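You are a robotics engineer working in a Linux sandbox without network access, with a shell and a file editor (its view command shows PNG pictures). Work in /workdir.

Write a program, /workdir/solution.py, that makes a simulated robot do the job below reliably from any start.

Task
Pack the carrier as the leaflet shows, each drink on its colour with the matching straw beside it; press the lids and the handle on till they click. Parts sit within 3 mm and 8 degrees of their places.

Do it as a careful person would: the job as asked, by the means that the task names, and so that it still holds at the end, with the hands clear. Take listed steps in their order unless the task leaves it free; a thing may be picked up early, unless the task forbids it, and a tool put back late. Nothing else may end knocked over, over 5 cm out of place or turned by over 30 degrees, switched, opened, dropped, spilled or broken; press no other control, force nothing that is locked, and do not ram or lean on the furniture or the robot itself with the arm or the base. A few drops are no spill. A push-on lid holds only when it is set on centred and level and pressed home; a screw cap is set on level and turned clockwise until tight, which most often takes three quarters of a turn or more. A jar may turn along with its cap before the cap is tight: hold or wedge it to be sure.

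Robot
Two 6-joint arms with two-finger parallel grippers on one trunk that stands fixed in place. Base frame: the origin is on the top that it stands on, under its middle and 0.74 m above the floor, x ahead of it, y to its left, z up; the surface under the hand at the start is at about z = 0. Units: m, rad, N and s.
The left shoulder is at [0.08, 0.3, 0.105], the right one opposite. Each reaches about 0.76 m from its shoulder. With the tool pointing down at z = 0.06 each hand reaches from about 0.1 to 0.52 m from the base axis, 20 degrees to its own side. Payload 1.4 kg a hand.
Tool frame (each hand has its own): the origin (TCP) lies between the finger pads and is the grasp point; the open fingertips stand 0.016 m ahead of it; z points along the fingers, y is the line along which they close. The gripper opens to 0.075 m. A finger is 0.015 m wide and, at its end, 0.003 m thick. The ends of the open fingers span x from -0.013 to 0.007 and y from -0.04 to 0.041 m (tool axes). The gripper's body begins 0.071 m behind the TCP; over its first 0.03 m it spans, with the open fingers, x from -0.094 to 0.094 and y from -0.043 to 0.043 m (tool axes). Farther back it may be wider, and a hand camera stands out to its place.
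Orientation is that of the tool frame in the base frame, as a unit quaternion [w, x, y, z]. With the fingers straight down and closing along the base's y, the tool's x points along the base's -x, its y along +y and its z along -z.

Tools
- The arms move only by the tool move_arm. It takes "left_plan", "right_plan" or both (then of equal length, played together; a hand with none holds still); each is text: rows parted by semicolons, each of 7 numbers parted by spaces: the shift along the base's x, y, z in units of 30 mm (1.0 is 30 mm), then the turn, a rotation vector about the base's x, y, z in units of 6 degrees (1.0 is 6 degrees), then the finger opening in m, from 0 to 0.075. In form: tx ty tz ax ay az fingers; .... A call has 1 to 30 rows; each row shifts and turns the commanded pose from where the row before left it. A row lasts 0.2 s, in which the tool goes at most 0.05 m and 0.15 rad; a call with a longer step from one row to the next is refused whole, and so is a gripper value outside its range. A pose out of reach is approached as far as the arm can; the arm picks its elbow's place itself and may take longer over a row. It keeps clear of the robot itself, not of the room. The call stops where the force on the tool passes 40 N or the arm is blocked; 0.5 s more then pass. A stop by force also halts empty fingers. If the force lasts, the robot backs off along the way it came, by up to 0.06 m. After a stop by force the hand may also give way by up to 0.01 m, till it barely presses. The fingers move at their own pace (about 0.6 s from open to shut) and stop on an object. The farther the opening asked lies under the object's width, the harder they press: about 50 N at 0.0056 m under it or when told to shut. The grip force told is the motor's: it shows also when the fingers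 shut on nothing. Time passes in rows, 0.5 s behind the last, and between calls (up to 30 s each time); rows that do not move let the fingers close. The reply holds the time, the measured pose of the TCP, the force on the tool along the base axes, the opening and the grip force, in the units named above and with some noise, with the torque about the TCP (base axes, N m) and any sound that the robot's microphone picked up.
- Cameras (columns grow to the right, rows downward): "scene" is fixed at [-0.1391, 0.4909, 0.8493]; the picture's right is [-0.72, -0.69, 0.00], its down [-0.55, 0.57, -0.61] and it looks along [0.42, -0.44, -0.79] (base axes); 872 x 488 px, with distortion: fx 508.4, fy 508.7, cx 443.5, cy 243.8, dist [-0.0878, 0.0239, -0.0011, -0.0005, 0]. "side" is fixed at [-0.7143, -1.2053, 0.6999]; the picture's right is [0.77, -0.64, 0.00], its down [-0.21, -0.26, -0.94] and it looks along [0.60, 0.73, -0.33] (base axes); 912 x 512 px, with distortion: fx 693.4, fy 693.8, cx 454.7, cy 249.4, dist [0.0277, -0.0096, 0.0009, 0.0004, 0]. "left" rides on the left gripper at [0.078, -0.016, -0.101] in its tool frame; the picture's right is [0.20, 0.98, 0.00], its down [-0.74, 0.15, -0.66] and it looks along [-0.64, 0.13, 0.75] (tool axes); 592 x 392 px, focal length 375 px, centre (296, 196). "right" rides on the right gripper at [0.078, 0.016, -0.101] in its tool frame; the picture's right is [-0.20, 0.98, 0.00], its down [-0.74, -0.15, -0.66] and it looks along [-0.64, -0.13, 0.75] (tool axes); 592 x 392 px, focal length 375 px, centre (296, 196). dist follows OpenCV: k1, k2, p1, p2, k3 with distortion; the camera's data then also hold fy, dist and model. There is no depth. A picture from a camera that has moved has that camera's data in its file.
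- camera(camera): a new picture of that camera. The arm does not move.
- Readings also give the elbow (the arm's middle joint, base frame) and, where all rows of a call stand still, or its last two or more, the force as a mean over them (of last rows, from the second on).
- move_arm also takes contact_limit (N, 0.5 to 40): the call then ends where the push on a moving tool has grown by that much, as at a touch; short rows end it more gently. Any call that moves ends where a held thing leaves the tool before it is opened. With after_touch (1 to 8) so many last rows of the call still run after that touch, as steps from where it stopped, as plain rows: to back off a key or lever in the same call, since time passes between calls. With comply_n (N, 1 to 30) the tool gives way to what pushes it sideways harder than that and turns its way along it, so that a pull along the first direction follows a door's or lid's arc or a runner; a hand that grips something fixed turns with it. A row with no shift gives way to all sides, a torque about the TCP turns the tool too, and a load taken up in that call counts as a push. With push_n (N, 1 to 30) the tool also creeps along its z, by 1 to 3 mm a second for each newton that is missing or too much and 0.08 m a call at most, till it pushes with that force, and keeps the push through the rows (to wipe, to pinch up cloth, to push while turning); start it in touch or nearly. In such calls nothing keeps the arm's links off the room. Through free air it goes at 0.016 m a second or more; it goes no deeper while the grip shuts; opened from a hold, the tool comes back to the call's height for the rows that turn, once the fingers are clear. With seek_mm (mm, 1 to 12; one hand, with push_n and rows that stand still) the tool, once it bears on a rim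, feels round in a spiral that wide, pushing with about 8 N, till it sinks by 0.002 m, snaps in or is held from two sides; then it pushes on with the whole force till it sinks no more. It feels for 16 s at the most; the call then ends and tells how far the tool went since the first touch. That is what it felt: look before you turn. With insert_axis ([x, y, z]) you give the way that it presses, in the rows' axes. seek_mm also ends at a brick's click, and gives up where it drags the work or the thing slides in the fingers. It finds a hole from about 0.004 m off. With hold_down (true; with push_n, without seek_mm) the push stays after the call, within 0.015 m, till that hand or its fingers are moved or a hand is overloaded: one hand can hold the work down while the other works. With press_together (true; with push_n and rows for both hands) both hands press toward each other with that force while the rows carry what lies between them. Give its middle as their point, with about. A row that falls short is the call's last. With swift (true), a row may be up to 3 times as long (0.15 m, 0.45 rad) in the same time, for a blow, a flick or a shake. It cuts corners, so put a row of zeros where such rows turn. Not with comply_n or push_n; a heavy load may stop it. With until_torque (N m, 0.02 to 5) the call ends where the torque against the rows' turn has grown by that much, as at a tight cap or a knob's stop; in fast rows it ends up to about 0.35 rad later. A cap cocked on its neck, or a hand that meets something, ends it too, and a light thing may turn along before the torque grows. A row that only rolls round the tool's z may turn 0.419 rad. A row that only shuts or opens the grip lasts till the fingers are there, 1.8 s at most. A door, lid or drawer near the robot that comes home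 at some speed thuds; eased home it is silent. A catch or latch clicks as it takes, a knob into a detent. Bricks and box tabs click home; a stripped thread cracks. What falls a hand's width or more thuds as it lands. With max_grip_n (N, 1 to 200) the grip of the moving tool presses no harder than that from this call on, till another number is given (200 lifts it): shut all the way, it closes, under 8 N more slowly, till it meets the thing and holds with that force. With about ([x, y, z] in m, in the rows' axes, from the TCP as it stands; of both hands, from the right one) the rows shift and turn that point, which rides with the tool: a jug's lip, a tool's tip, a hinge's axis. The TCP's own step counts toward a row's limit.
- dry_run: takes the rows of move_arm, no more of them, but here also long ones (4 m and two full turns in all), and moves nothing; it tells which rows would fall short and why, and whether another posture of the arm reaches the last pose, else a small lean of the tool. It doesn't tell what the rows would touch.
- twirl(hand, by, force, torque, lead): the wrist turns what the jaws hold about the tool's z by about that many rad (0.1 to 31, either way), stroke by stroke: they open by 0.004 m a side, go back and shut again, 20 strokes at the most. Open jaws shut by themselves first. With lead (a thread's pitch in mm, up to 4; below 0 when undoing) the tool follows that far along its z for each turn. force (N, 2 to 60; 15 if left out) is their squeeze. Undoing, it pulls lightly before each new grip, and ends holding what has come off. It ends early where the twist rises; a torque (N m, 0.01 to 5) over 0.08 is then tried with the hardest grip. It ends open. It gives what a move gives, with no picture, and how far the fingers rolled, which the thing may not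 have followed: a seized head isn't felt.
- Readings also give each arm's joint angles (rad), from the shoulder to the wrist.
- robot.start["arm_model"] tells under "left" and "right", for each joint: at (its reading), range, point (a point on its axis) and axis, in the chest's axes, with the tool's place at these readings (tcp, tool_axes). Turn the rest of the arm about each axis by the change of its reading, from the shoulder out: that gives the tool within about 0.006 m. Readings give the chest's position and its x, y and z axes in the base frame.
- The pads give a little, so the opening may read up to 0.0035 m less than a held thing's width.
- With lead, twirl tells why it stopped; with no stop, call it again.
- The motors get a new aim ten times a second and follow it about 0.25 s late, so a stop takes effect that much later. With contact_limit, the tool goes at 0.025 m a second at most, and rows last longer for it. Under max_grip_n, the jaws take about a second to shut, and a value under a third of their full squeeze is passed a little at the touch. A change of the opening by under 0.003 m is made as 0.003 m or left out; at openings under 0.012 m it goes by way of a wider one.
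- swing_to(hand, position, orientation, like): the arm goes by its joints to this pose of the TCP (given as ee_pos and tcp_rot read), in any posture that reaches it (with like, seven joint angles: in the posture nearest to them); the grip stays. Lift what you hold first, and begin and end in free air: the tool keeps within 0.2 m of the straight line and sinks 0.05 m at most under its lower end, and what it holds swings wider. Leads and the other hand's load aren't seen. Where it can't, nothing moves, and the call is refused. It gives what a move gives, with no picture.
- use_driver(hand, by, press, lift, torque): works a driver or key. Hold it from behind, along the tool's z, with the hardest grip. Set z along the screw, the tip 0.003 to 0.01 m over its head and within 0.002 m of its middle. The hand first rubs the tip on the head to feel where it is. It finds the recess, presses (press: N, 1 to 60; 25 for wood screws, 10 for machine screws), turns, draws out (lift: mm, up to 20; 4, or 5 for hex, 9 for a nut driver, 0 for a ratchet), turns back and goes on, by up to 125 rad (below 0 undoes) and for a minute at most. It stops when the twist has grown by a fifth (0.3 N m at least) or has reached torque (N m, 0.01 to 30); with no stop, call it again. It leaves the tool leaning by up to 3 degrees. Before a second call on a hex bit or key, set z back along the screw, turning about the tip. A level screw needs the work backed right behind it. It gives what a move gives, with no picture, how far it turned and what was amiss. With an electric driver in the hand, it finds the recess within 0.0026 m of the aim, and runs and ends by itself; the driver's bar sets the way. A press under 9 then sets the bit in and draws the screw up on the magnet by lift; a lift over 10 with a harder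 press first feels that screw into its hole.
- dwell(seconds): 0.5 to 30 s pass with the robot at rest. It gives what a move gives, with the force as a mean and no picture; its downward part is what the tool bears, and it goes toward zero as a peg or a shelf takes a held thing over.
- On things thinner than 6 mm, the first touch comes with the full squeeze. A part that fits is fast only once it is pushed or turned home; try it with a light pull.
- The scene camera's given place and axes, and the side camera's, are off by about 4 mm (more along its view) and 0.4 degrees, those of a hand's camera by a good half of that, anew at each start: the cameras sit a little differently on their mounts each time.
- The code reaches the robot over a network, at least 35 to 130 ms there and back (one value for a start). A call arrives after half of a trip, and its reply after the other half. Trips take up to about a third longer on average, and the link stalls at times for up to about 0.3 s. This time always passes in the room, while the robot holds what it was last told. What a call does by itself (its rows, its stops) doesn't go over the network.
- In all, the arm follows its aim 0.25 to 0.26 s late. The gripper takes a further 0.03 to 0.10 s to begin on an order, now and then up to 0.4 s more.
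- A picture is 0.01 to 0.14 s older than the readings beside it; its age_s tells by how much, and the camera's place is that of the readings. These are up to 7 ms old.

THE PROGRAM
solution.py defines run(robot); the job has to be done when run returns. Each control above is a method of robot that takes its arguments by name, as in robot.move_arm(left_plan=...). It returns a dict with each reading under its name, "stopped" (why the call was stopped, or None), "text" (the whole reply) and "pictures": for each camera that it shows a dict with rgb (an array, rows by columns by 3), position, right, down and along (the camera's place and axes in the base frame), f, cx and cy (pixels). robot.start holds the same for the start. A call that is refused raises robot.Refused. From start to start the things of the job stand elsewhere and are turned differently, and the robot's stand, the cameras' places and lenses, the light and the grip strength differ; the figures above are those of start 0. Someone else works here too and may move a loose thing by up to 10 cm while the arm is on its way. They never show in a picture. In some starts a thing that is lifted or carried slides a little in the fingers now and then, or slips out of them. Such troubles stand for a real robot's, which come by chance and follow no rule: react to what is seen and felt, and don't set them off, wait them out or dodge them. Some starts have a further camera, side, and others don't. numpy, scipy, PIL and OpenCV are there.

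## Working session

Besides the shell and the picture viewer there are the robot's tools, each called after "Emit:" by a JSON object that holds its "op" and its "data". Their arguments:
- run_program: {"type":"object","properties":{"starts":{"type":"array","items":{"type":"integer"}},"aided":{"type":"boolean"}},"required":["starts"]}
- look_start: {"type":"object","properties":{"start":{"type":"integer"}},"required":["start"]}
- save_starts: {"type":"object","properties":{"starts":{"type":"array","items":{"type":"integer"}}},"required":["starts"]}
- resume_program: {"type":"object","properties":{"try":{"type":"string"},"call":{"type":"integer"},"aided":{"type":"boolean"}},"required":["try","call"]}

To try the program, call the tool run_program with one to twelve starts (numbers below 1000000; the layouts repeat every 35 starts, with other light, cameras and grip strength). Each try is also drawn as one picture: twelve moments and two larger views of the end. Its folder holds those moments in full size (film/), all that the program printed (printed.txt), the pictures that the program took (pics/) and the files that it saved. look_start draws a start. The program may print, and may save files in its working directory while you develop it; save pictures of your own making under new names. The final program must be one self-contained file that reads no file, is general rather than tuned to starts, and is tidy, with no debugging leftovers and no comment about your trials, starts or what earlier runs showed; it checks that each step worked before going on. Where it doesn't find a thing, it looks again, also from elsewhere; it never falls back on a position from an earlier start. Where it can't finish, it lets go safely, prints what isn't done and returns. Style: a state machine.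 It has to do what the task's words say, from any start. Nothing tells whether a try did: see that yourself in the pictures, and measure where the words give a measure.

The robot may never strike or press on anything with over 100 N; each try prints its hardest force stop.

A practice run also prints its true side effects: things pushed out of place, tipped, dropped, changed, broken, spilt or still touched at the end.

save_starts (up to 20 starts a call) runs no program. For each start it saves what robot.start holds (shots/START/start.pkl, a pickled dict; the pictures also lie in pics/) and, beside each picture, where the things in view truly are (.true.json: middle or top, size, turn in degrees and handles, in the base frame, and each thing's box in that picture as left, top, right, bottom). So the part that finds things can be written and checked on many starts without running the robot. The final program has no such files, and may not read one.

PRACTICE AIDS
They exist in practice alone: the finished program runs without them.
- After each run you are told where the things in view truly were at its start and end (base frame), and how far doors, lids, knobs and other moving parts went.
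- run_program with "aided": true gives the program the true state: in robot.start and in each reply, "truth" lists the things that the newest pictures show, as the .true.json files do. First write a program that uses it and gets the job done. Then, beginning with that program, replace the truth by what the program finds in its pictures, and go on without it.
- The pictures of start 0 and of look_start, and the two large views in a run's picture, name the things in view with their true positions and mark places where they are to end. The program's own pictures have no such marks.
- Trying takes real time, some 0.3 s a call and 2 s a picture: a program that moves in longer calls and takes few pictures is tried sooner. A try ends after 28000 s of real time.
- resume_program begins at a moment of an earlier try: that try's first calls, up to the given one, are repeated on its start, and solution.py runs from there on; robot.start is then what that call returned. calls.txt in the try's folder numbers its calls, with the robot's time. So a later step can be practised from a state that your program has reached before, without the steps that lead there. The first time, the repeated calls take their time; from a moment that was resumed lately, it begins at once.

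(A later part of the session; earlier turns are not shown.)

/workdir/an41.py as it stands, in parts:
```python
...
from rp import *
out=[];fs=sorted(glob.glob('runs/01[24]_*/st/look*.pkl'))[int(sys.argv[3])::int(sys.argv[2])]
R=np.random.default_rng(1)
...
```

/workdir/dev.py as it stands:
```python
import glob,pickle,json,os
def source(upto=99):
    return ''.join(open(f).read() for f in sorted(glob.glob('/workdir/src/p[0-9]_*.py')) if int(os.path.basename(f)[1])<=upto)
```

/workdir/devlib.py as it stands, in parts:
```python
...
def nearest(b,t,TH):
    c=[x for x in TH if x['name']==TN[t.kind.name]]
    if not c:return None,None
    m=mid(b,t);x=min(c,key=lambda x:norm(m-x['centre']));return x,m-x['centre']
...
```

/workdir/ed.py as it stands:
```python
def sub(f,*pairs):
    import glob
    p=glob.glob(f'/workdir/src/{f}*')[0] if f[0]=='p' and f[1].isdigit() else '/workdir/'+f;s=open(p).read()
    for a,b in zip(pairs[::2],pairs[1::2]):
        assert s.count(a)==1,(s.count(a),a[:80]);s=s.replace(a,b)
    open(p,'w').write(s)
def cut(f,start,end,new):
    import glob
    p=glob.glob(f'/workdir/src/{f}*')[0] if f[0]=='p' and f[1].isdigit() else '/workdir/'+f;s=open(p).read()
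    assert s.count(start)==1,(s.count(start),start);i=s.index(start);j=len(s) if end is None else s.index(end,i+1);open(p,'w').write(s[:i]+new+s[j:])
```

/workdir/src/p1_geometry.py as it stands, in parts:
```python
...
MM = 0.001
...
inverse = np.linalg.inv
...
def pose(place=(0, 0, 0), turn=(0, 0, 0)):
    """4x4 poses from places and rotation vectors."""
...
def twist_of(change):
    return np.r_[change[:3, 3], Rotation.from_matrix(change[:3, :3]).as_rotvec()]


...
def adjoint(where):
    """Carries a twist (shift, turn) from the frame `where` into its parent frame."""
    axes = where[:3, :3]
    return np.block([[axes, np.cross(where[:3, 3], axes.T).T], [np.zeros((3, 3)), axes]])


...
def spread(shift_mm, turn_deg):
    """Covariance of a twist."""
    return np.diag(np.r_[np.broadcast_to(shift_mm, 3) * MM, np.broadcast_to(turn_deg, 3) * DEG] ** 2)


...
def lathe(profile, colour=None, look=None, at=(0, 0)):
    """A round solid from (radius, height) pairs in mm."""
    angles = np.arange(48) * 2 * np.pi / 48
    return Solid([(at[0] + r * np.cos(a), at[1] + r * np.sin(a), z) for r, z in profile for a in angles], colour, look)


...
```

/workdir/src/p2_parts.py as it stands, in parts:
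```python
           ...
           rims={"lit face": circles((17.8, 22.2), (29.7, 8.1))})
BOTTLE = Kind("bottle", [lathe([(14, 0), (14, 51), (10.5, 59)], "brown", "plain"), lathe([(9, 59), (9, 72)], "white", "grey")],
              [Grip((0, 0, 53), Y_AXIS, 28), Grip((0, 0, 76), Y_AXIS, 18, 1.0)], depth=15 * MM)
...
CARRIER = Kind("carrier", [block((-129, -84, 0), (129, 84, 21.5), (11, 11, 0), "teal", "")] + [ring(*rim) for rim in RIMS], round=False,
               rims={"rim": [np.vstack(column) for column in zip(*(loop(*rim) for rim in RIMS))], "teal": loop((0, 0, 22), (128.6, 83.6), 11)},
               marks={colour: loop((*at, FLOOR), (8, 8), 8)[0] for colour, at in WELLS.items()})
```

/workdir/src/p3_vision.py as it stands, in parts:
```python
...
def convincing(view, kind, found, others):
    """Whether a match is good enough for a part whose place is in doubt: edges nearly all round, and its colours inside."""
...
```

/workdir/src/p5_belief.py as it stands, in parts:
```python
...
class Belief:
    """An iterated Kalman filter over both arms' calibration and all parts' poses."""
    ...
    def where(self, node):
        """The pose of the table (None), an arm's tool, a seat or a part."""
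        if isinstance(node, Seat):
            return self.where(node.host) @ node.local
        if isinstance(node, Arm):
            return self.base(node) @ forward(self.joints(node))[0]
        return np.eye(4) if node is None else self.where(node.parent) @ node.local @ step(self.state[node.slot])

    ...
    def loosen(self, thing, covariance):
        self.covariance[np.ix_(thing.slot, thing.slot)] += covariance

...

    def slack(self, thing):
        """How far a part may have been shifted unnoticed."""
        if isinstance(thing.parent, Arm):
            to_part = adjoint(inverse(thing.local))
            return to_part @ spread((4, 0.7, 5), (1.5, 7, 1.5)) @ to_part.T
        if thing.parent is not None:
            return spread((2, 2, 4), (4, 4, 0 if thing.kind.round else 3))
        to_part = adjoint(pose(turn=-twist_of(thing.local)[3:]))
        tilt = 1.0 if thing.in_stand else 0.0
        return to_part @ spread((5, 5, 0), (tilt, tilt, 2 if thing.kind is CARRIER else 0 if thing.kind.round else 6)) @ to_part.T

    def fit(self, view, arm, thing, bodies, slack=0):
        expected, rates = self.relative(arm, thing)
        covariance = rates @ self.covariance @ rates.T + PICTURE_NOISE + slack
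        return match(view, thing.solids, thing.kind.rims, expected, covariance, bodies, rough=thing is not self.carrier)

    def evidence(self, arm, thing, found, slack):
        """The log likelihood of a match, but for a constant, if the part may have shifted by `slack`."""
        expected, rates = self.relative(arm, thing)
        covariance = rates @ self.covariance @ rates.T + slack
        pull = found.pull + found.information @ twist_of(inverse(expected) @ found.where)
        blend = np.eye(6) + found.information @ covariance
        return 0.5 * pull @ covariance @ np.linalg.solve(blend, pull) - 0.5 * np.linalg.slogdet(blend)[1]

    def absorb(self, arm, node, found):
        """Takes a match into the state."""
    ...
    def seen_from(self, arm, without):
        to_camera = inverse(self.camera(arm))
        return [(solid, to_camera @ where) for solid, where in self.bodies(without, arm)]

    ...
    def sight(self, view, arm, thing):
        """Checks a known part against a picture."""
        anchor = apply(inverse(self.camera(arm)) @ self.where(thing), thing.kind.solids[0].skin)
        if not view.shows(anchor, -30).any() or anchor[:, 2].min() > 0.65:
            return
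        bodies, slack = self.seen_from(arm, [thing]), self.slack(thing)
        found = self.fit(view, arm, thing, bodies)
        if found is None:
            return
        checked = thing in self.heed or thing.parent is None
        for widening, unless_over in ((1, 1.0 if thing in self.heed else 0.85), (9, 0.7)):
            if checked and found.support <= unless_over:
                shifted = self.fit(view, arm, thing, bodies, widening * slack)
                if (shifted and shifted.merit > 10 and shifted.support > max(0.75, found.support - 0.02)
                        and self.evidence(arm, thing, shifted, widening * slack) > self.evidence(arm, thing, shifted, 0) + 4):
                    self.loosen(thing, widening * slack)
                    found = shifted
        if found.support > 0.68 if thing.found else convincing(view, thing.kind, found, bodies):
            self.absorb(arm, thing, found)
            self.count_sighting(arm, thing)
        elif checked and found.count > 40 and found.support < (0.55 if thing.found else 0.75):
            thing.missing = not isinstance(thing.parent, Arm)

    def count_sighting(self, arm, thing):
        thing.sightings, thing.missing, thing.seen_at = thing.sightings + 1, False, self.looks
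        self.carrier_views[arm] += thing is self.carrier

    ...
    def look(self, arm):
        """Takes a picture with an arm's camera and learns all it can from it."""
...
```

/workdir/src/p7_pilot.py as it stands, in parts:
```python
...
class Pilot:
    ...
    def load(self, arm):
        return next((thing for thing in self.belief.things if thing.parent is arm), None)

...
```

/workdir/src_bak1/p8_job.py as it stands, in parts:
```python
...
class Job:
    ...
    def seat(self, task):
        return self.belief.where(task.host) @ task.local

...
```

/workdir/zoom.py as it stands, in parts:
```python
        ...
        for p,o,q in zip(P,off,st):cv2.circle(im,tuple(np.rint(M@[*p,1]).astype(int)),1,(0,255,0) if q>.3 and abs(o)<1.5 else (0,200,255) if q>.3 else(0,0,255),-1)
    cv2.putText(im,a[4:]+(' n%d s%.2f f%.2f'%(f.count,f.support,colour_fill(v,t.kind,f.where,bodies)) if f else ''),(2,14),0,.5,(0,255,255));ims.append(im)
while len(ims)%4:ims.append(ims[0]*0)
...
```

View /workdir/view/a.png

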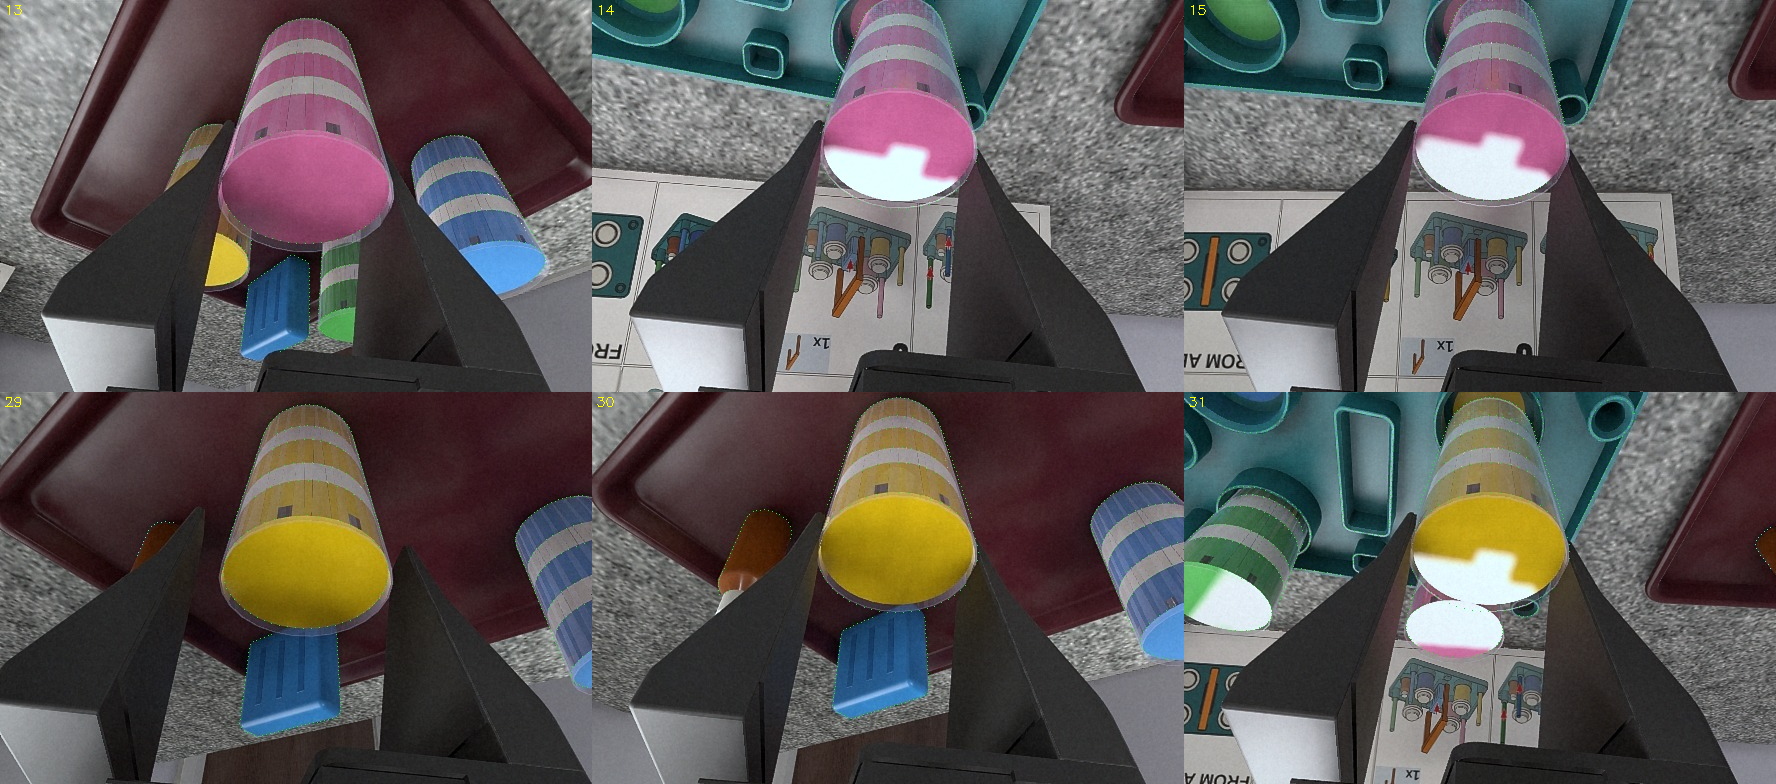

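```bash
cd /workdir && sed -i "s/' n%d s%.2f f%.2f'%(f.count,f.support,colour_fill(v,t.kind,f.where,bodies))/' n%d s%.2f'%(f.count,f.support)/" zoom.py && python zoom.py "012_start10:30:yellow drink" "012_start10:32:yellow drink" "012_start10:14:pink drink" "012_start10:16:pink drink"
```

```text
(no output)
```

View /workdir/view/a.png

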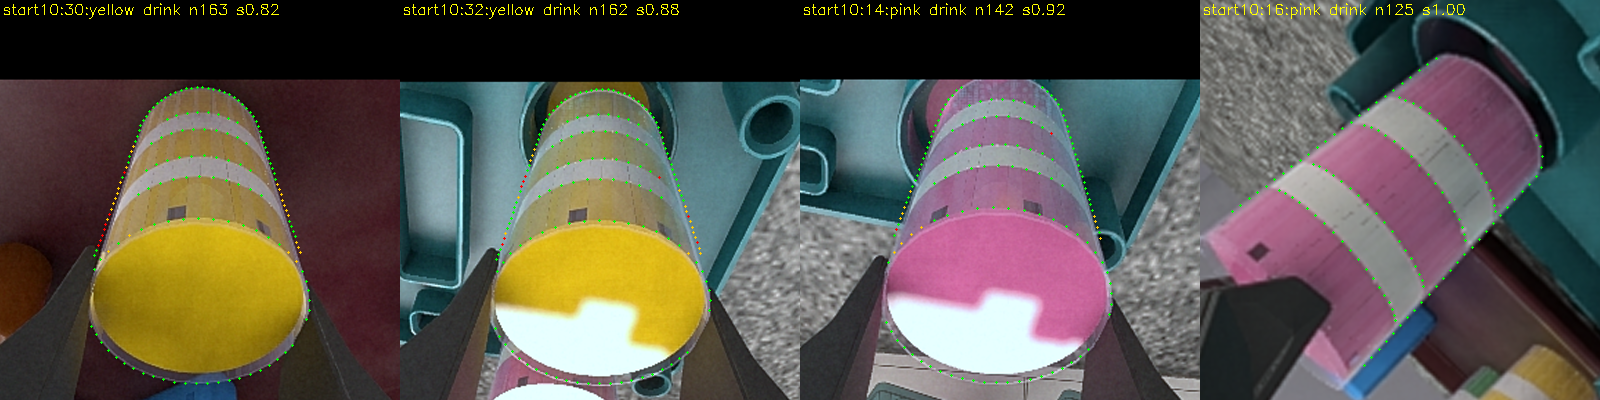

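```bash
cd /workdir && python zoom.py 014_start1:86:bottle 014_start1:87:bottle 014_start1:88:bottle 014_start1:89:bottle 014_start7:77:bottle 014_start7:79:bottle 012_start10:88:bottle 012_start7:142:bottle; cat fitshape.py | head -60
```

```text
from dev import *
exec(source(3));from mont import mont
import an7
np.set_printoptions(precision=2,suppress=True,linewidth=200)
L=pickle.load(open('runs/006_start2/log.pkl','rb'));TH=json.load(open('shots/2/pics/000_scene.true.json'))['things']
G=dict(c0=21.5,c1=26,cz0=1,cz1=82,lr=30,lz=8,k0=20,k1=18.5,kz=22,sr=6,sz=150,br=14,bz=50,bn=9,bz2=59,cr=9,pr=4,px=11,py=35,pz=70,hx=9,hy=75,hz0=126,hz=142,hr=5,gx=7,gy=6,gr=3,gc=68,vr=9.5,vz=31)
names=list(G);g=np.array(list(G.values()),float);g0=g.copy()
class Lite:
    def __init__(s,c,colour=None): s.corners=np.asarray(c,float)*MM;s.colour=colour
_S=Solid
def shapes(g,lite=False):
    global Solid
    Solid=Lite if lite else _S
    p=type('P',(),dict(zip(names,g)));out=[];k=iter(['pink','green','yellow','blue']);k2=iter(['pink','green','yellow','blue'])
    def blk(lo,hi,r,c=None):
        low, high = np.array(lo, float) + r, np.array(hi, float) - r
        octant = np.unique(unit(np.array([n for n in itertools.product((0, 1, 2), repeat=3) if any(n)], float)), axis=0)
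        return Solid(np.vstack([np.where(side, high + octant * r, low - octant * r) for side in itertools.product((0, 1), repeat=3)]),c)
    for t in TH:
        n=t['name'];W=pose(t['centre'][:2]+[.003],[0,0,t['yaw']*DEG]);S=[]
        if 'jelly' in n: c=next(k);S=[lathe([(p.c0,p.cz0),(p.c1,p.cz1)],c),lathe([(p.c1,p.cz1-.01),(p.c1,p.cz1)],'lit face')]
        if 'straw' in n: S=[lathe([(p.sr,0),(p.sr,p.sz)],next(k2)),lathe([(p.vr,0),(p.vr,p.vz)])]
        if 'lid' in n: S=[lathe([(p.lr,p.lz-.01),(p.lr,p.lz)],'white'),lathe([(p.k0,p.lz),(p.k1,p.kz)],'white'),lathe([(p.k1,p.kz-.01),(p.k1,p.kz)],'lit face')]
        if 'bottle' in n: S=[lathe([(p.br,0),(p.br,p.bz),(p.bn,p.bz2)],'brown'),lathe([(p.cr,p.bz2),(p.cr,72)],'white')]
        if 'pack' in n: S=[blk((-p.px,-p.py,0),(p.px,p.py,p.pz),p.pr,'blue')]
        if 'handle' in n: S=[blk((-p.hx,-p.hy,p.hz0),(p.hx,p.hy,p.hz),p.hr,'orange')]+[blk((-p.gx,y-p.gy,0),(p.gx,y+p.gy,132),np.array([p.gr,p.gr,0]),'orange') for y in(-p.gc,p.gc)]+[blk((-11,y-10,0),(11,y+10,13),0.) for y in(-68,68)]
        if S: out.append((n,W,S))
    Solid=_S;return out
V=[];cal={h:an7.fit(an7.data('runs/007_start2',h),'off tool W base g bl scale'.split(),False)[1] for h in('left','right')}
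for i,d in enumerate(L):
    if d['tag'] in('rt','lt') and d['pictures']:
        h=d['cam'];p=d['pictures'][h];b=np.array([.06,.3 if h=='left' else -.3,.105]);X=camera_mount(h);T=frame(p['right'],p['down'],p['along'],p['position'])@inverse(X);T[:3,3]-=b
        q=backward(T);c=cal[h];q=q+c['off']*JOINT_SIGN[h]+c['g']*weight_torque(q);T=pose(b-[0,0,.041])@step(c['base'])@pose([0,0,.041])@forward(q)[0]@step(c['tool'])
        hand=[(s,inverse(X)@inverse(step(c['tool']))@pose([0,sg*.0375,0])) for sg in(-1,1) for s in FINGERS[sg]]
        V.append(dict(v=View(p),C=inverse(T@X),hand=hand,i=i,side=d['tag']))
for it,win in enumerate([8,6,5,4,3,3,2,2,1.5,1.5]):
    SH=shapes(g);dS=[shapes(g+e*.05,True) for e in np.eye(len(g))];A=np.diag(np.ones(len(g))/9);b=(g0-g)/9;R={}
    for v in V:
        view=v['v'];Js=[];Jp=[];O=[];Wt=[];v['u']=[]
        for a,(n,W,S) in enumerate(SH):
            if (W[1,3]>0)!=(v['side']=='lt'): continue
            T=v['C']@W;oth=v['hand']+[(s,v['C']@W2) for n2,W2,S2 in SH if S2 is not S for s in S2]
            for k,s in enumerate(S):
                if not s.colour: continue
                P,N=silhouette(view,s,T);keep=view.shows(P)&~hidden(P,oth)
                if s.colour!='lit face': keep&=~hidden(P,[(x,T) for x in S if x is not s and x.colour==s.colour],.5*MM,10)&~hidden(P,[(x,T) for x in S if x.colour not in(s.colour,'lit face')],0)
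                if keep.sum()<5: continue
                e=Outline(P[keep],N[keep],np.full(keep.sum(),s.colour));off,st=peaks(edge_profiles(view,e,20),np.zeros(keep.sum()),win);w=ramp(st,.3,.3)/(1+(off/(.6*win))**2)**2/4
                sup=lambda c:(view.project(apply(T,c))@e.normals.T).max(0);s0=sup(s.corners)
                Js.append(np.array([(sup(D[a][2][k].corners)-s0)/.05 for D in dS]).T);Jp.append(edge_rates(view,e,v['C']));O.append(off);Wt.append(w);R.setdefault(n+str(k),[]).append((st>.3)&(abs(off)<1.3))
                v['u']+=list(zip(view.project(e.points),(st>.3)&(abs(off)<1.3)))
        Js,Jp,O,Wt=np.vstack(Js),np.vstack(Jp),np.concatenate(O),np.concatenate(Wt)
        H=inverse(Jp.T@(Jp*Wt[:,None])+np.diag([1/.004**2]*3+[1/.01**2]*3));B=Js.T@(Jp*Wt[:,None]);v['s']=(H,B,Jp.T@(Wt*O))
        A+=Js.T@(Js*Wt[:,None])-B@H@B.T;b+=Js.T@(Wt*O)-B@H@v['s'][2]
    dg=np.linalg.solve(A,b)*(it>1);g=g+dg
    for v in V: H,B,r=v['s'];v['C']=v['C']@step(H@(r-B.T@dg))
print({n:round(float(x),1) for n,x in zip(names,g)});print({k:round(float(np.concatenate(r).mean()),2) for k,r in R.items()})
ims=[]
for v in[V[i] for i in(0,3,6,11,14,15)]:
    im=cv2.resize(v['v'].rgb[...,::-1].clip(0,255).astype(np.uint8),None,fx=1.5,fy=1.5)
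```

View /workdir/view/a.png

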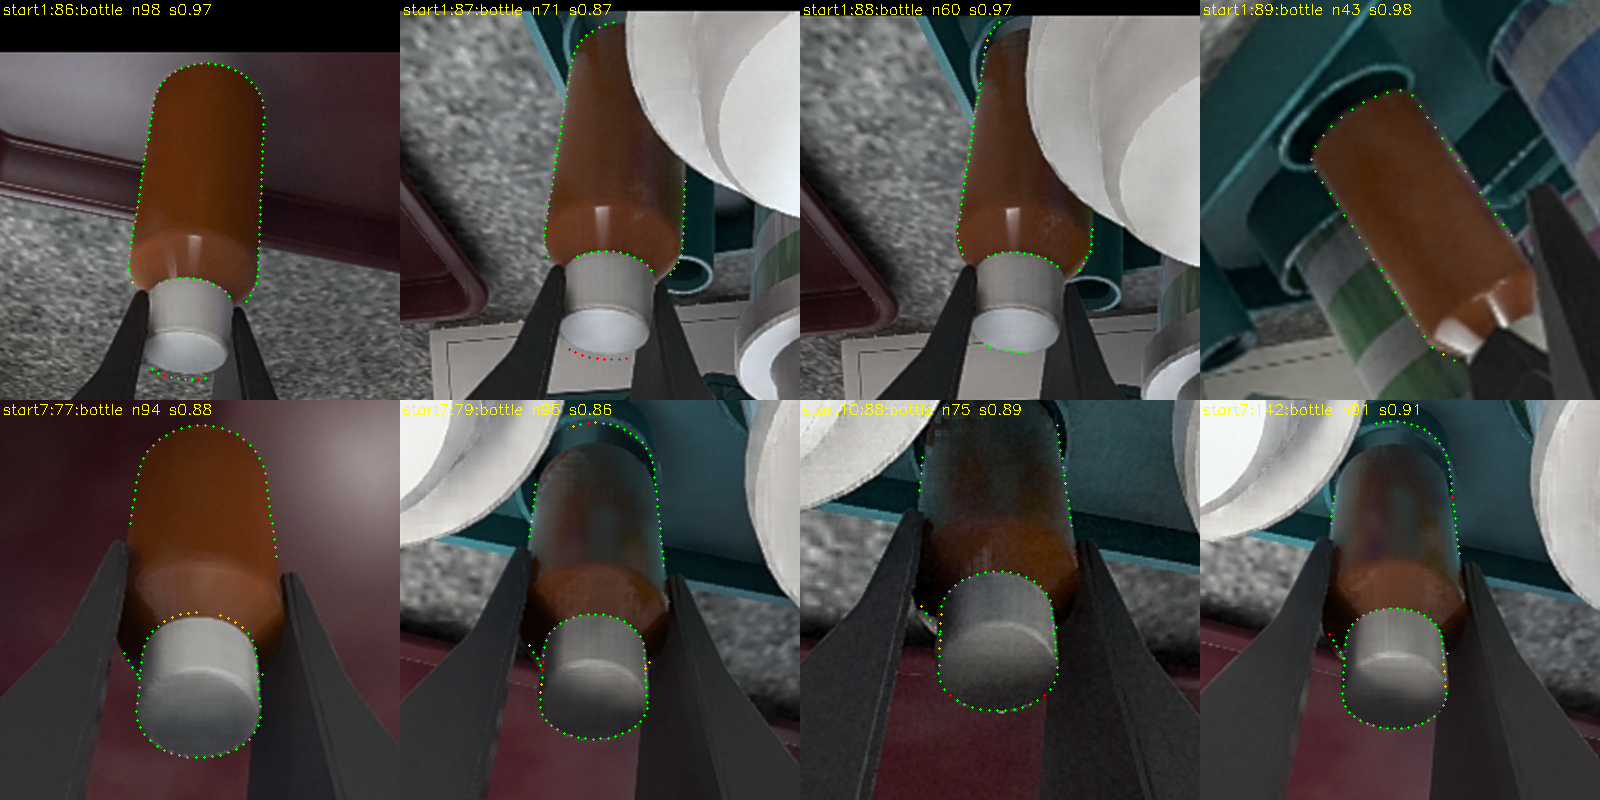

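```bash
cd /workdir && python - <<'E'
from ed import *
sub('p2','lathe([(9, 59), (9, 72)], "white", "grey")','lathe([(9, 59.6), (9, 70.6), (7.8, 71.8)], "white", "grey")')
cut('p5','    def slack(self, thing):','    def fit(self','''    def slacks(self, thing):
        """The ways in which a part may have been shifted unnoticed, as covariances, the likeliest first."""
        if isinstance(thing.parent, Arm):
            to_part, upward = adjoint(inverse(thing.local)), np.r_[self.where(thing)[2, :3], 0, 0, 0]
            sliding, turning = np.outer(upward, upward) * (12 * MM) ** 2, to_part @ spread((3.5, 0.7, 3.5), (1.5, 6, 1.5)) @ to_part.T
            return [sliding + 0.06 * turning, turning, sliding + 6 * turning]
        if thing.parent is not None:
            slack = spread((2, 2, 4), (4, 4, 0 if thing.kind.round else 3))
        else:
            to_part = adjoint(pose(turn=-twist_of(thing.local)[3:]))
            tilt = 1.0 if thing.in_stand else 0.0
            slack = to_part @ spread((5, 5, 0), (tilt, tilt, 2 if thing.kind is CARRIER else 0 if thing.kind.round else 6)) @ to_part.T
        return [slack, 9 * slack]

''')
cut('p5','        bodies, slack = self.seen_from(arm, [thing]), self.slack(thing)','    def count_sighting','''        bodies = self.seen_from(arm, [thing])
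        found = unshifted = self.fit(view, arm, thing, bodies)
        if found is None:
            return
        checked, shift = thing in self.heed or thing.parent is None, 0
        for slack in self.slacks(thing) * checked:
            if found.support > (0.85 if thing not in self.heed else 1.0 if found is unshifted else 0.93):
                break
            shifted = self.fit(view, arm, thing, bodies, slack)
            if shifted and shifted.merit > 10 and shifted.support > max(0.75, unshifted.support - 0.02 if found is unshifted else found.support + 0.04):
                gain = self.evidence(arm, thing, shifted, slack) - self.evidence(arm, thing, shifted, 0)
                if gain > max(3, 9 - 40 * (shifted.support - unshifted.support)):
                    found, shift = shifted, slack
        self.loosen(thing, shift)
        if found.support > 0.68 if thing.found else convincing(view, thing.kind, found, bodies):
            self.absorb(arm, thing, found)
            self.count_sighting(arm, thing)
        elif checked and found.count > 40 and found.support < (0.75 if not thing.found else 0.45 if thing.parent else 0.55):
            thing.missing = not isinstance(thing.parent, Arm)

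''')
E
cat > an43.py <<'E'
# re-run looks with a held part; print when a shift was taken
from rp import *
fs=sorted(glob.glob('runs/%s/st/look*.pkl'%(sys.argv[2] if len(sys.argv)>2 else '01[24]_*')))[int(sys.argv[1])::2];n=0;T0=time.time()
_l=Belief.loosen
def lo(s,t,c):
    if np.ndim(c):s.sh=getattr(s,'sh',[])+[t.name+str([np.allclose(c,x) for x in s.slacks(t)]).replace('False','-').replace('True','X')]
    _l(s,t,c)
Belief.loosen=lo
for f in fs:
    d=load(f);job=d['job'];b=job.belief;t=job.part
    if t is None or not isinstance(t.parent,Arm):continue
    arm=[a for a in job.arms if a.side==d['side']][0];arm.shoot=lambda:d['pic'];n+=1
    def err():
        x,y=nearest(b,t,d['truth']),nearest(b,job.task.seat.host,d['truth'])
        return ((x[1]-y[1])*1000,round(np.degrees(np.arccos(b.where(t)[2,2]))-x[0]['tilt'],1)) if x[0] and y[0] else ''
    e0=err();b.look(arm)
    if getattr(b,'sh',0):print(f[5:].replace('/st/look',' ')[:-4],t.name,'own' if arm is t.parent else 'other',b.sh,*e0,'->',*err())
print(n,time.time()-T0)
E
export OMP_NUM_THREADS=1; (timeout 550 python an43.py 0 >/tmp/o0 & timeout 550 python an43.py 1 >/tmp/o1; wait); cat /tmp/o0 /tmp/o1 | sort
```

```text
012_start1 068 lid 2 own ['handle[-, X]'] [-1.9  0.4 -1.5] 0.6 -> [-2.  -0.1 -1. ] 0.4
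012_start10 014 pink drink own ['pink drink[-, -, X]'] [ 0.6 -0.9 20.3] -1.3 -> [-2.3 -0.5  7.5] -0.4
012_start10 030 yellow drink own ['yellow drink[X, -, -]'] [ 0.1 -0.6 17.4] 0.9 -> [ 0.1 -0.2  2.5] 0.6
012_start10 039 blue drink own ['blue drink[-, X, -]'] [ 4.2 -1.3 -1.6] -0.8 -> [0.2 0.1 0.6] -0.2
012_start10 089 bottle other ['bottle[-, X, -]'] [ 0.4  0.  -2.3] 3.8 -> [ 0.3 -0.3 -2. ] 0.4
012_start10 104 pink straw other ['pink straw[X, -, -]'] [6.5 2.3 0.9] -0.7 -> [1.2 1.7 4.3] -1.0
012_start29 139 bottle own ['bottle[-, X, -]'] [ 0.6 -0.3 -0.4] -4.8 -> [ 2.5 -0.1  1.2] 2.3
012_start7 075 lid 2 own ['blue straw[X, -]', 'handle[X, -]'] [-3.6  1.1  0.8] 0.0 -> [-3.   0.6  0.8] -0.4
012_start7 078 lid 2 own ['carrier[X, -]', 'bottle[X, -]'] [ 2.2 -0.8 -2.5] 0.1 -> [ 6.9 -2.2 -1.6] 0.2
012_start7 080 lid 2 own ['carrier[X, -]', 'yellow drink[X, -]'] [0.1 0.4 3.4] -2.8 -> [-1.5 -0.2 -0.1] -2.6
012_start7 082 lid 2 own ['carrier[X, -]', 'yellow drink[X, -]', 'lid 2[-, X, -]'] [ 0.2  0.2 -3.1] -7.9 -> [-0.8 -0.8 -0.4] -0.4
012_start7 085 lid 2 other ['carrier[X, -]', 'yellow drink[-, X]'] [-0.7 -0.1  0. ] -0.2 -> [ 0.6 -0.5 -0.1] -0.2
012_start7 086 lid 2 own ['carrier[X, -]', 'yellow drink[-, X]', 'lid 2[-, X, -]'] [ 1.7  0.4 -4.4] -5.8 -> [ 0.8 -0.7  2.4] -6.8
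012_start7 087 lid 2 own ['carrier[X, -]'] [-2.9 -2.6  3. ] -0.6 -> [ 3.7 -2.1  2.6] -0.1
012_start7 089 lid 2 other ['carrier[X, -]', 'yellow drink[X, -]'] [ 1.7 -0.7  5.7] 0.3 -> [-0.1 -2.7  1.8] 0.3
012_start7 090 lid 2 own ['yellow drink[X, -]', 'lid 2[-, X, -]'] [ 4.3 -3.3 -0.4] -4.4 -> [-1.5 -0.5 -0. ] 0.1
012_start7 094 lid 2 own ['yellow drink[X, -]'] [-3.5  0.4 -0.3] -1.3 -> [-2.4 -1.5  1. ] -1.1
012_start7 141 bottle own ['lid 2[-, -]', 'lid 2[-, -]', 'lid 2[-, -]', 'lid 2[-, -]', 'lid 2[-, -]'] [ 1.8 -0.8  0.1] -0.1 -> [ 1.2 -0.4  0.8] 0.4
012_start7 142 bottle own ['lid 2[-, -]'] [-1.  -0.9 -0.1] -0.6 -> [-0.3 -0.8 -0. ] -0.7
012_start7 143 bottle own ['lid 2[-, -]'] [ 0.6 -1.  -0.4] 0.8 -> [ 0.3 -0.9 -0.1] 0.6
012_start7 144 bottle own ['lid 2[-, -]'] [ 0.1 -0.5 -0.5] -0.8 -> [-0.5 -0.5 -0.2] -0.9
012_start7 149 ice pack own ['lid 2[-, -]'] [2.1 0.2 0.7] 0.7 -> [1.8 0.4 0.5] 0.5
012_start7 150 ice pack own ['lid 2[-, -]', 'lid 2[-, -]', 'lid 2[-, -]'] [ 1.7 -0.2  0.3] -0.6 -> [ 0.8 -0.6 -0.4] -0.4
012_start7 151 ice pack own ['lid 2[-, -]', 'lid 2[-, -]', 'lid 2[-, -]'] [-0.2 -0.5  0.2] -0.1 -> [ 0.2 -0.2  0.5] -0.0
012_start7 152 ice pack own ['lid 2[-, -]', 'lid 2[-, -]', 'lid 2[-, -]'] [ 0.6 -0.5 -0.3] 0.2 -> [ 0.6 -0.4 -0.1] 0.2
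012_start7 157 green straw own ['lid 2[-, -]'] [-1.3 -0.7  1.1] 1.2 -> [-1.5 -1.2  1.6] 0.9
012_start7 158 green straw own ['lid 2[-, -]', 'lid 2[-, -]', 'lid 2[-, -]', 'lid 2[-, -]', 'lid 2[-, -]'] [-1.9 -1.6  0.2] -0.7 -> [-1.5 -1.2  0.4] -0.7
012_start7 159 green straw own ['lid 2[-, -]', 'lid 2[-, -]', 'lid 2[-, -]', 'lid 2[-, -]', 'lid 2[-, -]'] [-1.7 -1.3 -0.6] -1.2 -> [-1.2 -1.4  0.1] -0.6
012_start7 160 green straw other ['lid 2[-, -]', 'lid 2[-, -]', 'lid 2[-, -]', 'lid 2[-, -]', 'lid 2[-, -]'] [-2.2 -1.4 -0.5] -0.8 -> [-1.4 -1.6  0.2] 0.0
012_start7 161 green straw own ['lid 2[-, -]', 'lid 2[-, -]', 'lid 2[-, -]', 'lid 2[-, -]', 'lid 2[-, -]'] [-0.7 -1.7 -0.1] -1.0 -> [-0.5 -1.6  0.1] -0.8
012_start7 166 pink straw own ['lid 2[-, -]'] [-3.6 -0.7 -1.2] 0.6 -> [-2.7 -1.  -0.4] 0.9
012_start7 167 pink straw own ['lid 2[-, -]'] [-0.6 -1.2 -0. ] -0.9 -> [ 0.  -0.7  0.5] -0.8
012_start7 168 pink straw own ['lid 2[-, -]'] [ 0.4 -0.3  0.6] 1.2 -> [ 0.5 -0.3  0.8] 1.1
012_start7 169 pink straw own ['lid 2[-, -]', 'lid 2[-, -]', 'lid 2[-, -]'] [-0.   0.6  0.9] -0.6 -> [-0.2 -0.2  0.5] -0.6
012_start7 174 blue straw own ['lid 2[-, -]', 'lid 2[-, -]', 'lid 2[-, -]', 'lid 2[-, -]', 'lid 2[-, -]'] [-1.4 -2.  -1. ] -0.8 -> [-1.2 -1.8 -0.6] -0.6
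012_start7 175 blue straw own ['lid 2[-, -]', 'lid 2[-, -]', 'lid 2[-, -]', 'lid 2[-, -]', 'lid 2[-, -]'] [-1.5 -0.2  0.6] -0.2 -> [-1.2 -0.5  0.7] 0.3
012_start7 176 blue straw own ['lid 2[-, -]', 'lid 2[-, -]', 'lid 2[-, -]', 'lid 2[-, -]', 'lid 2[-, -]'] [-1.9 -0.6  0. ] 0.1 -> [-1.7 -0.8  0.4] 0.5
012_start7 177 blue straw other ['lid 2[-, -]', 'lid 2[-, -]', 'lid 2[-, -]', 'lid 2[-, -]', 'lid 2[-, -]'] [-0.6 -0.6 -0. ] 0.1 -> [-0.6 -0.5 -0. ] 0.3
012_start7 178 blue straw own ['lid 2[-, -]', 'lid 2[-, -]', 'lid 2[-, -]', 'lid 2[-, -]', 'lid 2[-, -]'] [-1.3 -0.  -1.3] -0.4 -> [-1.  -0.  -0.9] -0.3
012_start7 179 blue straw own ['lid 2[-, -]', 'lid 2[-, -]', 'lid 2[-, -]', 'lid 2[-, -]', 'lid 2[-, -]'] [-1.1 -0.  -1. ] 0.6 -> [-1.  -0.1 -1. ] 0.6
012_start7 180 blue straw own ['lid 2[-, -]', 'lid 2[-, -]', 'lid 2[-, -]', 'lid 2[-, -]', 'lid 2[-, -]'] [0.2 0.  0.9] 0.4 -> [-0.6  0.   0.8] 0.2
012_start7 181 blue straw other ['lid 2[-, -]', 'lid 2[-, -]'] [-0.7 -0.  -2.7] 0.4 -> [-0.6  0.2 -2.7] 0.5
012_start7 182 blue straw own ['lid 2[-, -]', 'lid 2[-, -]', 'lid 2[-, -]', 'lid 2[-, -]', 'lid 2[-, -]'] [-1.5 -0.8 -1.2] 0.5 -> [-1.3 -0.5 -0.3] 0.4
012_start7 183 blue straw own ['lid 2[-, -]', 'lid 2[-, -]', 'lid 2[-, -]', 'lid 2[-, -]', 'lid 2[-, -]'] [-1.3 -0.5 -0.7] 0.5 -> [-1.2 -0.4 -0.2] 0.4
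012_start7 184 blue straw own ['lid 2[-, -]', 'lid 2[-, -]', 'lid 2[-, -]', 'lid 2[-, -]', 'lid 2[-, -]'] [-1.1 -0.1  0.8] 0.2 -> [-1.4 -0.1  0.9] 0.1
012_start7 185 blue straw other ['lid 2[-, -]', 'lid 2[-, -]'] [-1.5 -0.1 -1.5] 0.2 -> [-1.4 -0.1 -1.5] 0.2
012_start7 186 blue straw own ['lid 2[-, -]', 'lid 2[-, -]', 'lid 2[-, -]', 'lid 2[-, -]', 'lid 2[-, -]'] [-1.2  0.3 -0.9] -0.3 -> [-0.8  0.3 -0.2] -0.3
012_start7 187 blue straw own ['lid 2[-, -]', 'lid 2[-, -]', 'lid 2[-, -]', 'lid 2[-, -]', 'lid 2[-, -]'] [-0.8  0.3 -0.6] -0.3 -> [-0.7  0.4 -0.1] -0.3
012_start7 188 blue straw own ['lid 2[-, -]', 'lid 2[-, -]', 'lid 2[-, -]', 'lid 2[-, -]', 'lid 2[-, -]'] [-0.9 -0.3  0. ] 0.7 -> [-1.1 -0.3  0.3] 0.5
012_start7 189 blue straw other ['lid 2[-, -]', 'lid 2[-, -]', 'lid 2[-, -]', 'lid 2[-, -]', 'lid 2[-, -]'] [-1.1 -0.3 -0.2] 0.7 -> [-1.1 -0.5  0.4] 0.5
012_start7 190 blue straw own ['lid 2[-, -]', 'lid 2[-, -]', 'lid 2[-, -]', 'lid 2[-, -]', 'lid 2[-, -]'] [-1.4 -0.2  0.2] -0.3 -> [-1.3  0.   0.5] -0.3
012_start7 191 blue straw own ['lid 2[-, -]', 'lid 2[-, -]', 'lid 2[-, -]', 'lid 2[-, -]', 'lid 2[-, -]'] [-0.3 -0.4  0.9] 0.1 -> [-0.7 -0.4  0.7] 0.3
012_start7 192 blue straw own ['lid 2[-, -]', 'lid 2[-, -]', 'lid 2[-, -]', 'lid 2[-, -]', 'lid 2[-, -]'] [-1.1 -0.5  0.4] -0.4 -> [-1.1 -0.6  0.4] -0.5
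012_start7 193 blue straw own ['lid 2[-, -]', 'lid 2[-, -]', 'lid 2[-, -]', 'lid 2[-, -]', 'lid 2[-, -]'] [-0.  -1.3 -0.5] 0.6 -> [-0.4 -0.7 -0. ] 0.6
012_start7 194 blue straw own ['lid 2[-, -]', 'lid 2[-, -]', 'lid 2[-, -]', 'lid 2[-, -]', 'lid 2[-, -]'] [-0.4 -0.8 -0.2] 0.6 -> [-0.5 -0.7 -0. ] 0.6
012_start7 195 blue straw own ['lid 2[-, -]', 'lid 2[-, -]', 'lid 2[-, -]', 'lid 2[-, -]', 'lid 2[-, -]'] [-0.5 -0.2  0.7] -0.2 -> [-1.1 -0.2  0.4] -0.3
012_start7 196 blue straw other ['lid 2[-, -]', 'lid 2[-, -]', 'lid 2[-, -]'] [-1.1 -0.2 -0.8] -0.3 -> [-0.9 -0.2 -0.4] -0.3
012_start7 197 blue straw own ['lid 2[-, -]', 'lid 2[-, -]', 'lid 2[-, -]', 'lid 2[-, -]', 'lid 2[-, -]'] [-1.5  0.7  0.1] 0.2 -> [-0.7  0.4  0.3] 0.1
012_start7 198 blue straw own ['lid 2[-, -]', 'lid 2[-, -]', 'lid 2[-, -]', 'lid 2[-, -]', 'lid 2[-, -]'] [0.2 0.3 0.1] 0.2 -> [0.1 0.3 0.2] 0.2
012_start7 199 blue straw own ['lid 2[-, -]', 'lid 2[-, -]', 'lid 2[-, -]', 'lid 2[-, -]', 'lid 2[-, -]'] [-0.  -0.9  1.5] -0.2 -> [-0.7 -0.7  1.3] -0.3
012_start7 200 blue straw other ['lid 2[-, -]', 'lid 2[-, -]', 'lid 2[-, -]', 'lid 2[-, -]', 'lid 2[-, -]'] [-0.7 -0.8  0.3] -0.3 -> [-0.7 -0.7  0.3] -0.3
012_start7 201 blue straw own ['lid 2[-, -]', 'lid 2[-, -]', 'lid 2[-, -]', 'lid 2[-, -]', 'lid 2[-, -]'] [-0.9  0.   0.3] 0.3 -> [-0.3 -0.3  0.5] 0.2
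012_start7 230 yellow straw own ['lid 2[-, -]'] [-0.1 -0.4  0.2] 0.6 -> [-0.1 -0.8  0.2] 0.6
012_start7 231 yellow straw own ['lid 2[-, -]'] [ 1.  -0.4  0.4] -0.9 -> [ 0.6 -0.9 -0.1] -0.5
012_start7 232 yellow straw own ['lid 2[-, -]', 'lid 2[-, -]'] [ 0.  -0.9  0.1] 0.6 -> [-0.2 -1.1 -0.2] 0.4
012_start7 233 yellow straw other ['lid 2[-, -]', 'lid 2[-, -]', 'lid 2[-, -]', 'lid 2[-, -]', 'lid 2[-, -]'] [-0.3 -1.1  1.1] -0.7 -> [-0.1 -0.9  1.3] -0.6
012_start7 234 yellow straw own ['lid 2[-, -]', 'lid 2[-, -]', 'lid 2[-, -]'] [ 0.7 -0.3  1.1] -0.7 -> [ 0.6 -0.3  0.6] -0.7
012_start7 239 handle own ['lid 2[-, X]'] [ 0.  -0.9  0.2] -0.2 -> [-0.4 -1.3  0.9] -0.2
012_start7 241 handle own ['lid 2[-, X]'] [-1.  -1.2  0.4] 0.0 -> [-1.  -1.3  0.5] -0.0
014_start1 089 bottle other ['bottle[-, X, -]'] [-0.3  1.1 -1.6] 6.0 -> [1.3 0.8 1.2] 0.6
014_start1 110 green straw other ['green straw[X, -, -]'] [ 4.5  1.7 -2.1] -5.0 -> [ 0.  -1.  -1.8] -1.2
014_start29 076 lid 3 own ['green drink[-, X]'] [-0.9  0.5 -2.4] -0.1 -> [-1.3 -3.3  6.5] -0.1
014_start4 093 bottle own ['bottle[X, -, -]'] [-0.1  0.2 -0.1] -0.8 -> [ 1.6 -2.1  0.4] 3.4
476 263.13227820396423
479 267.8515884876251
```

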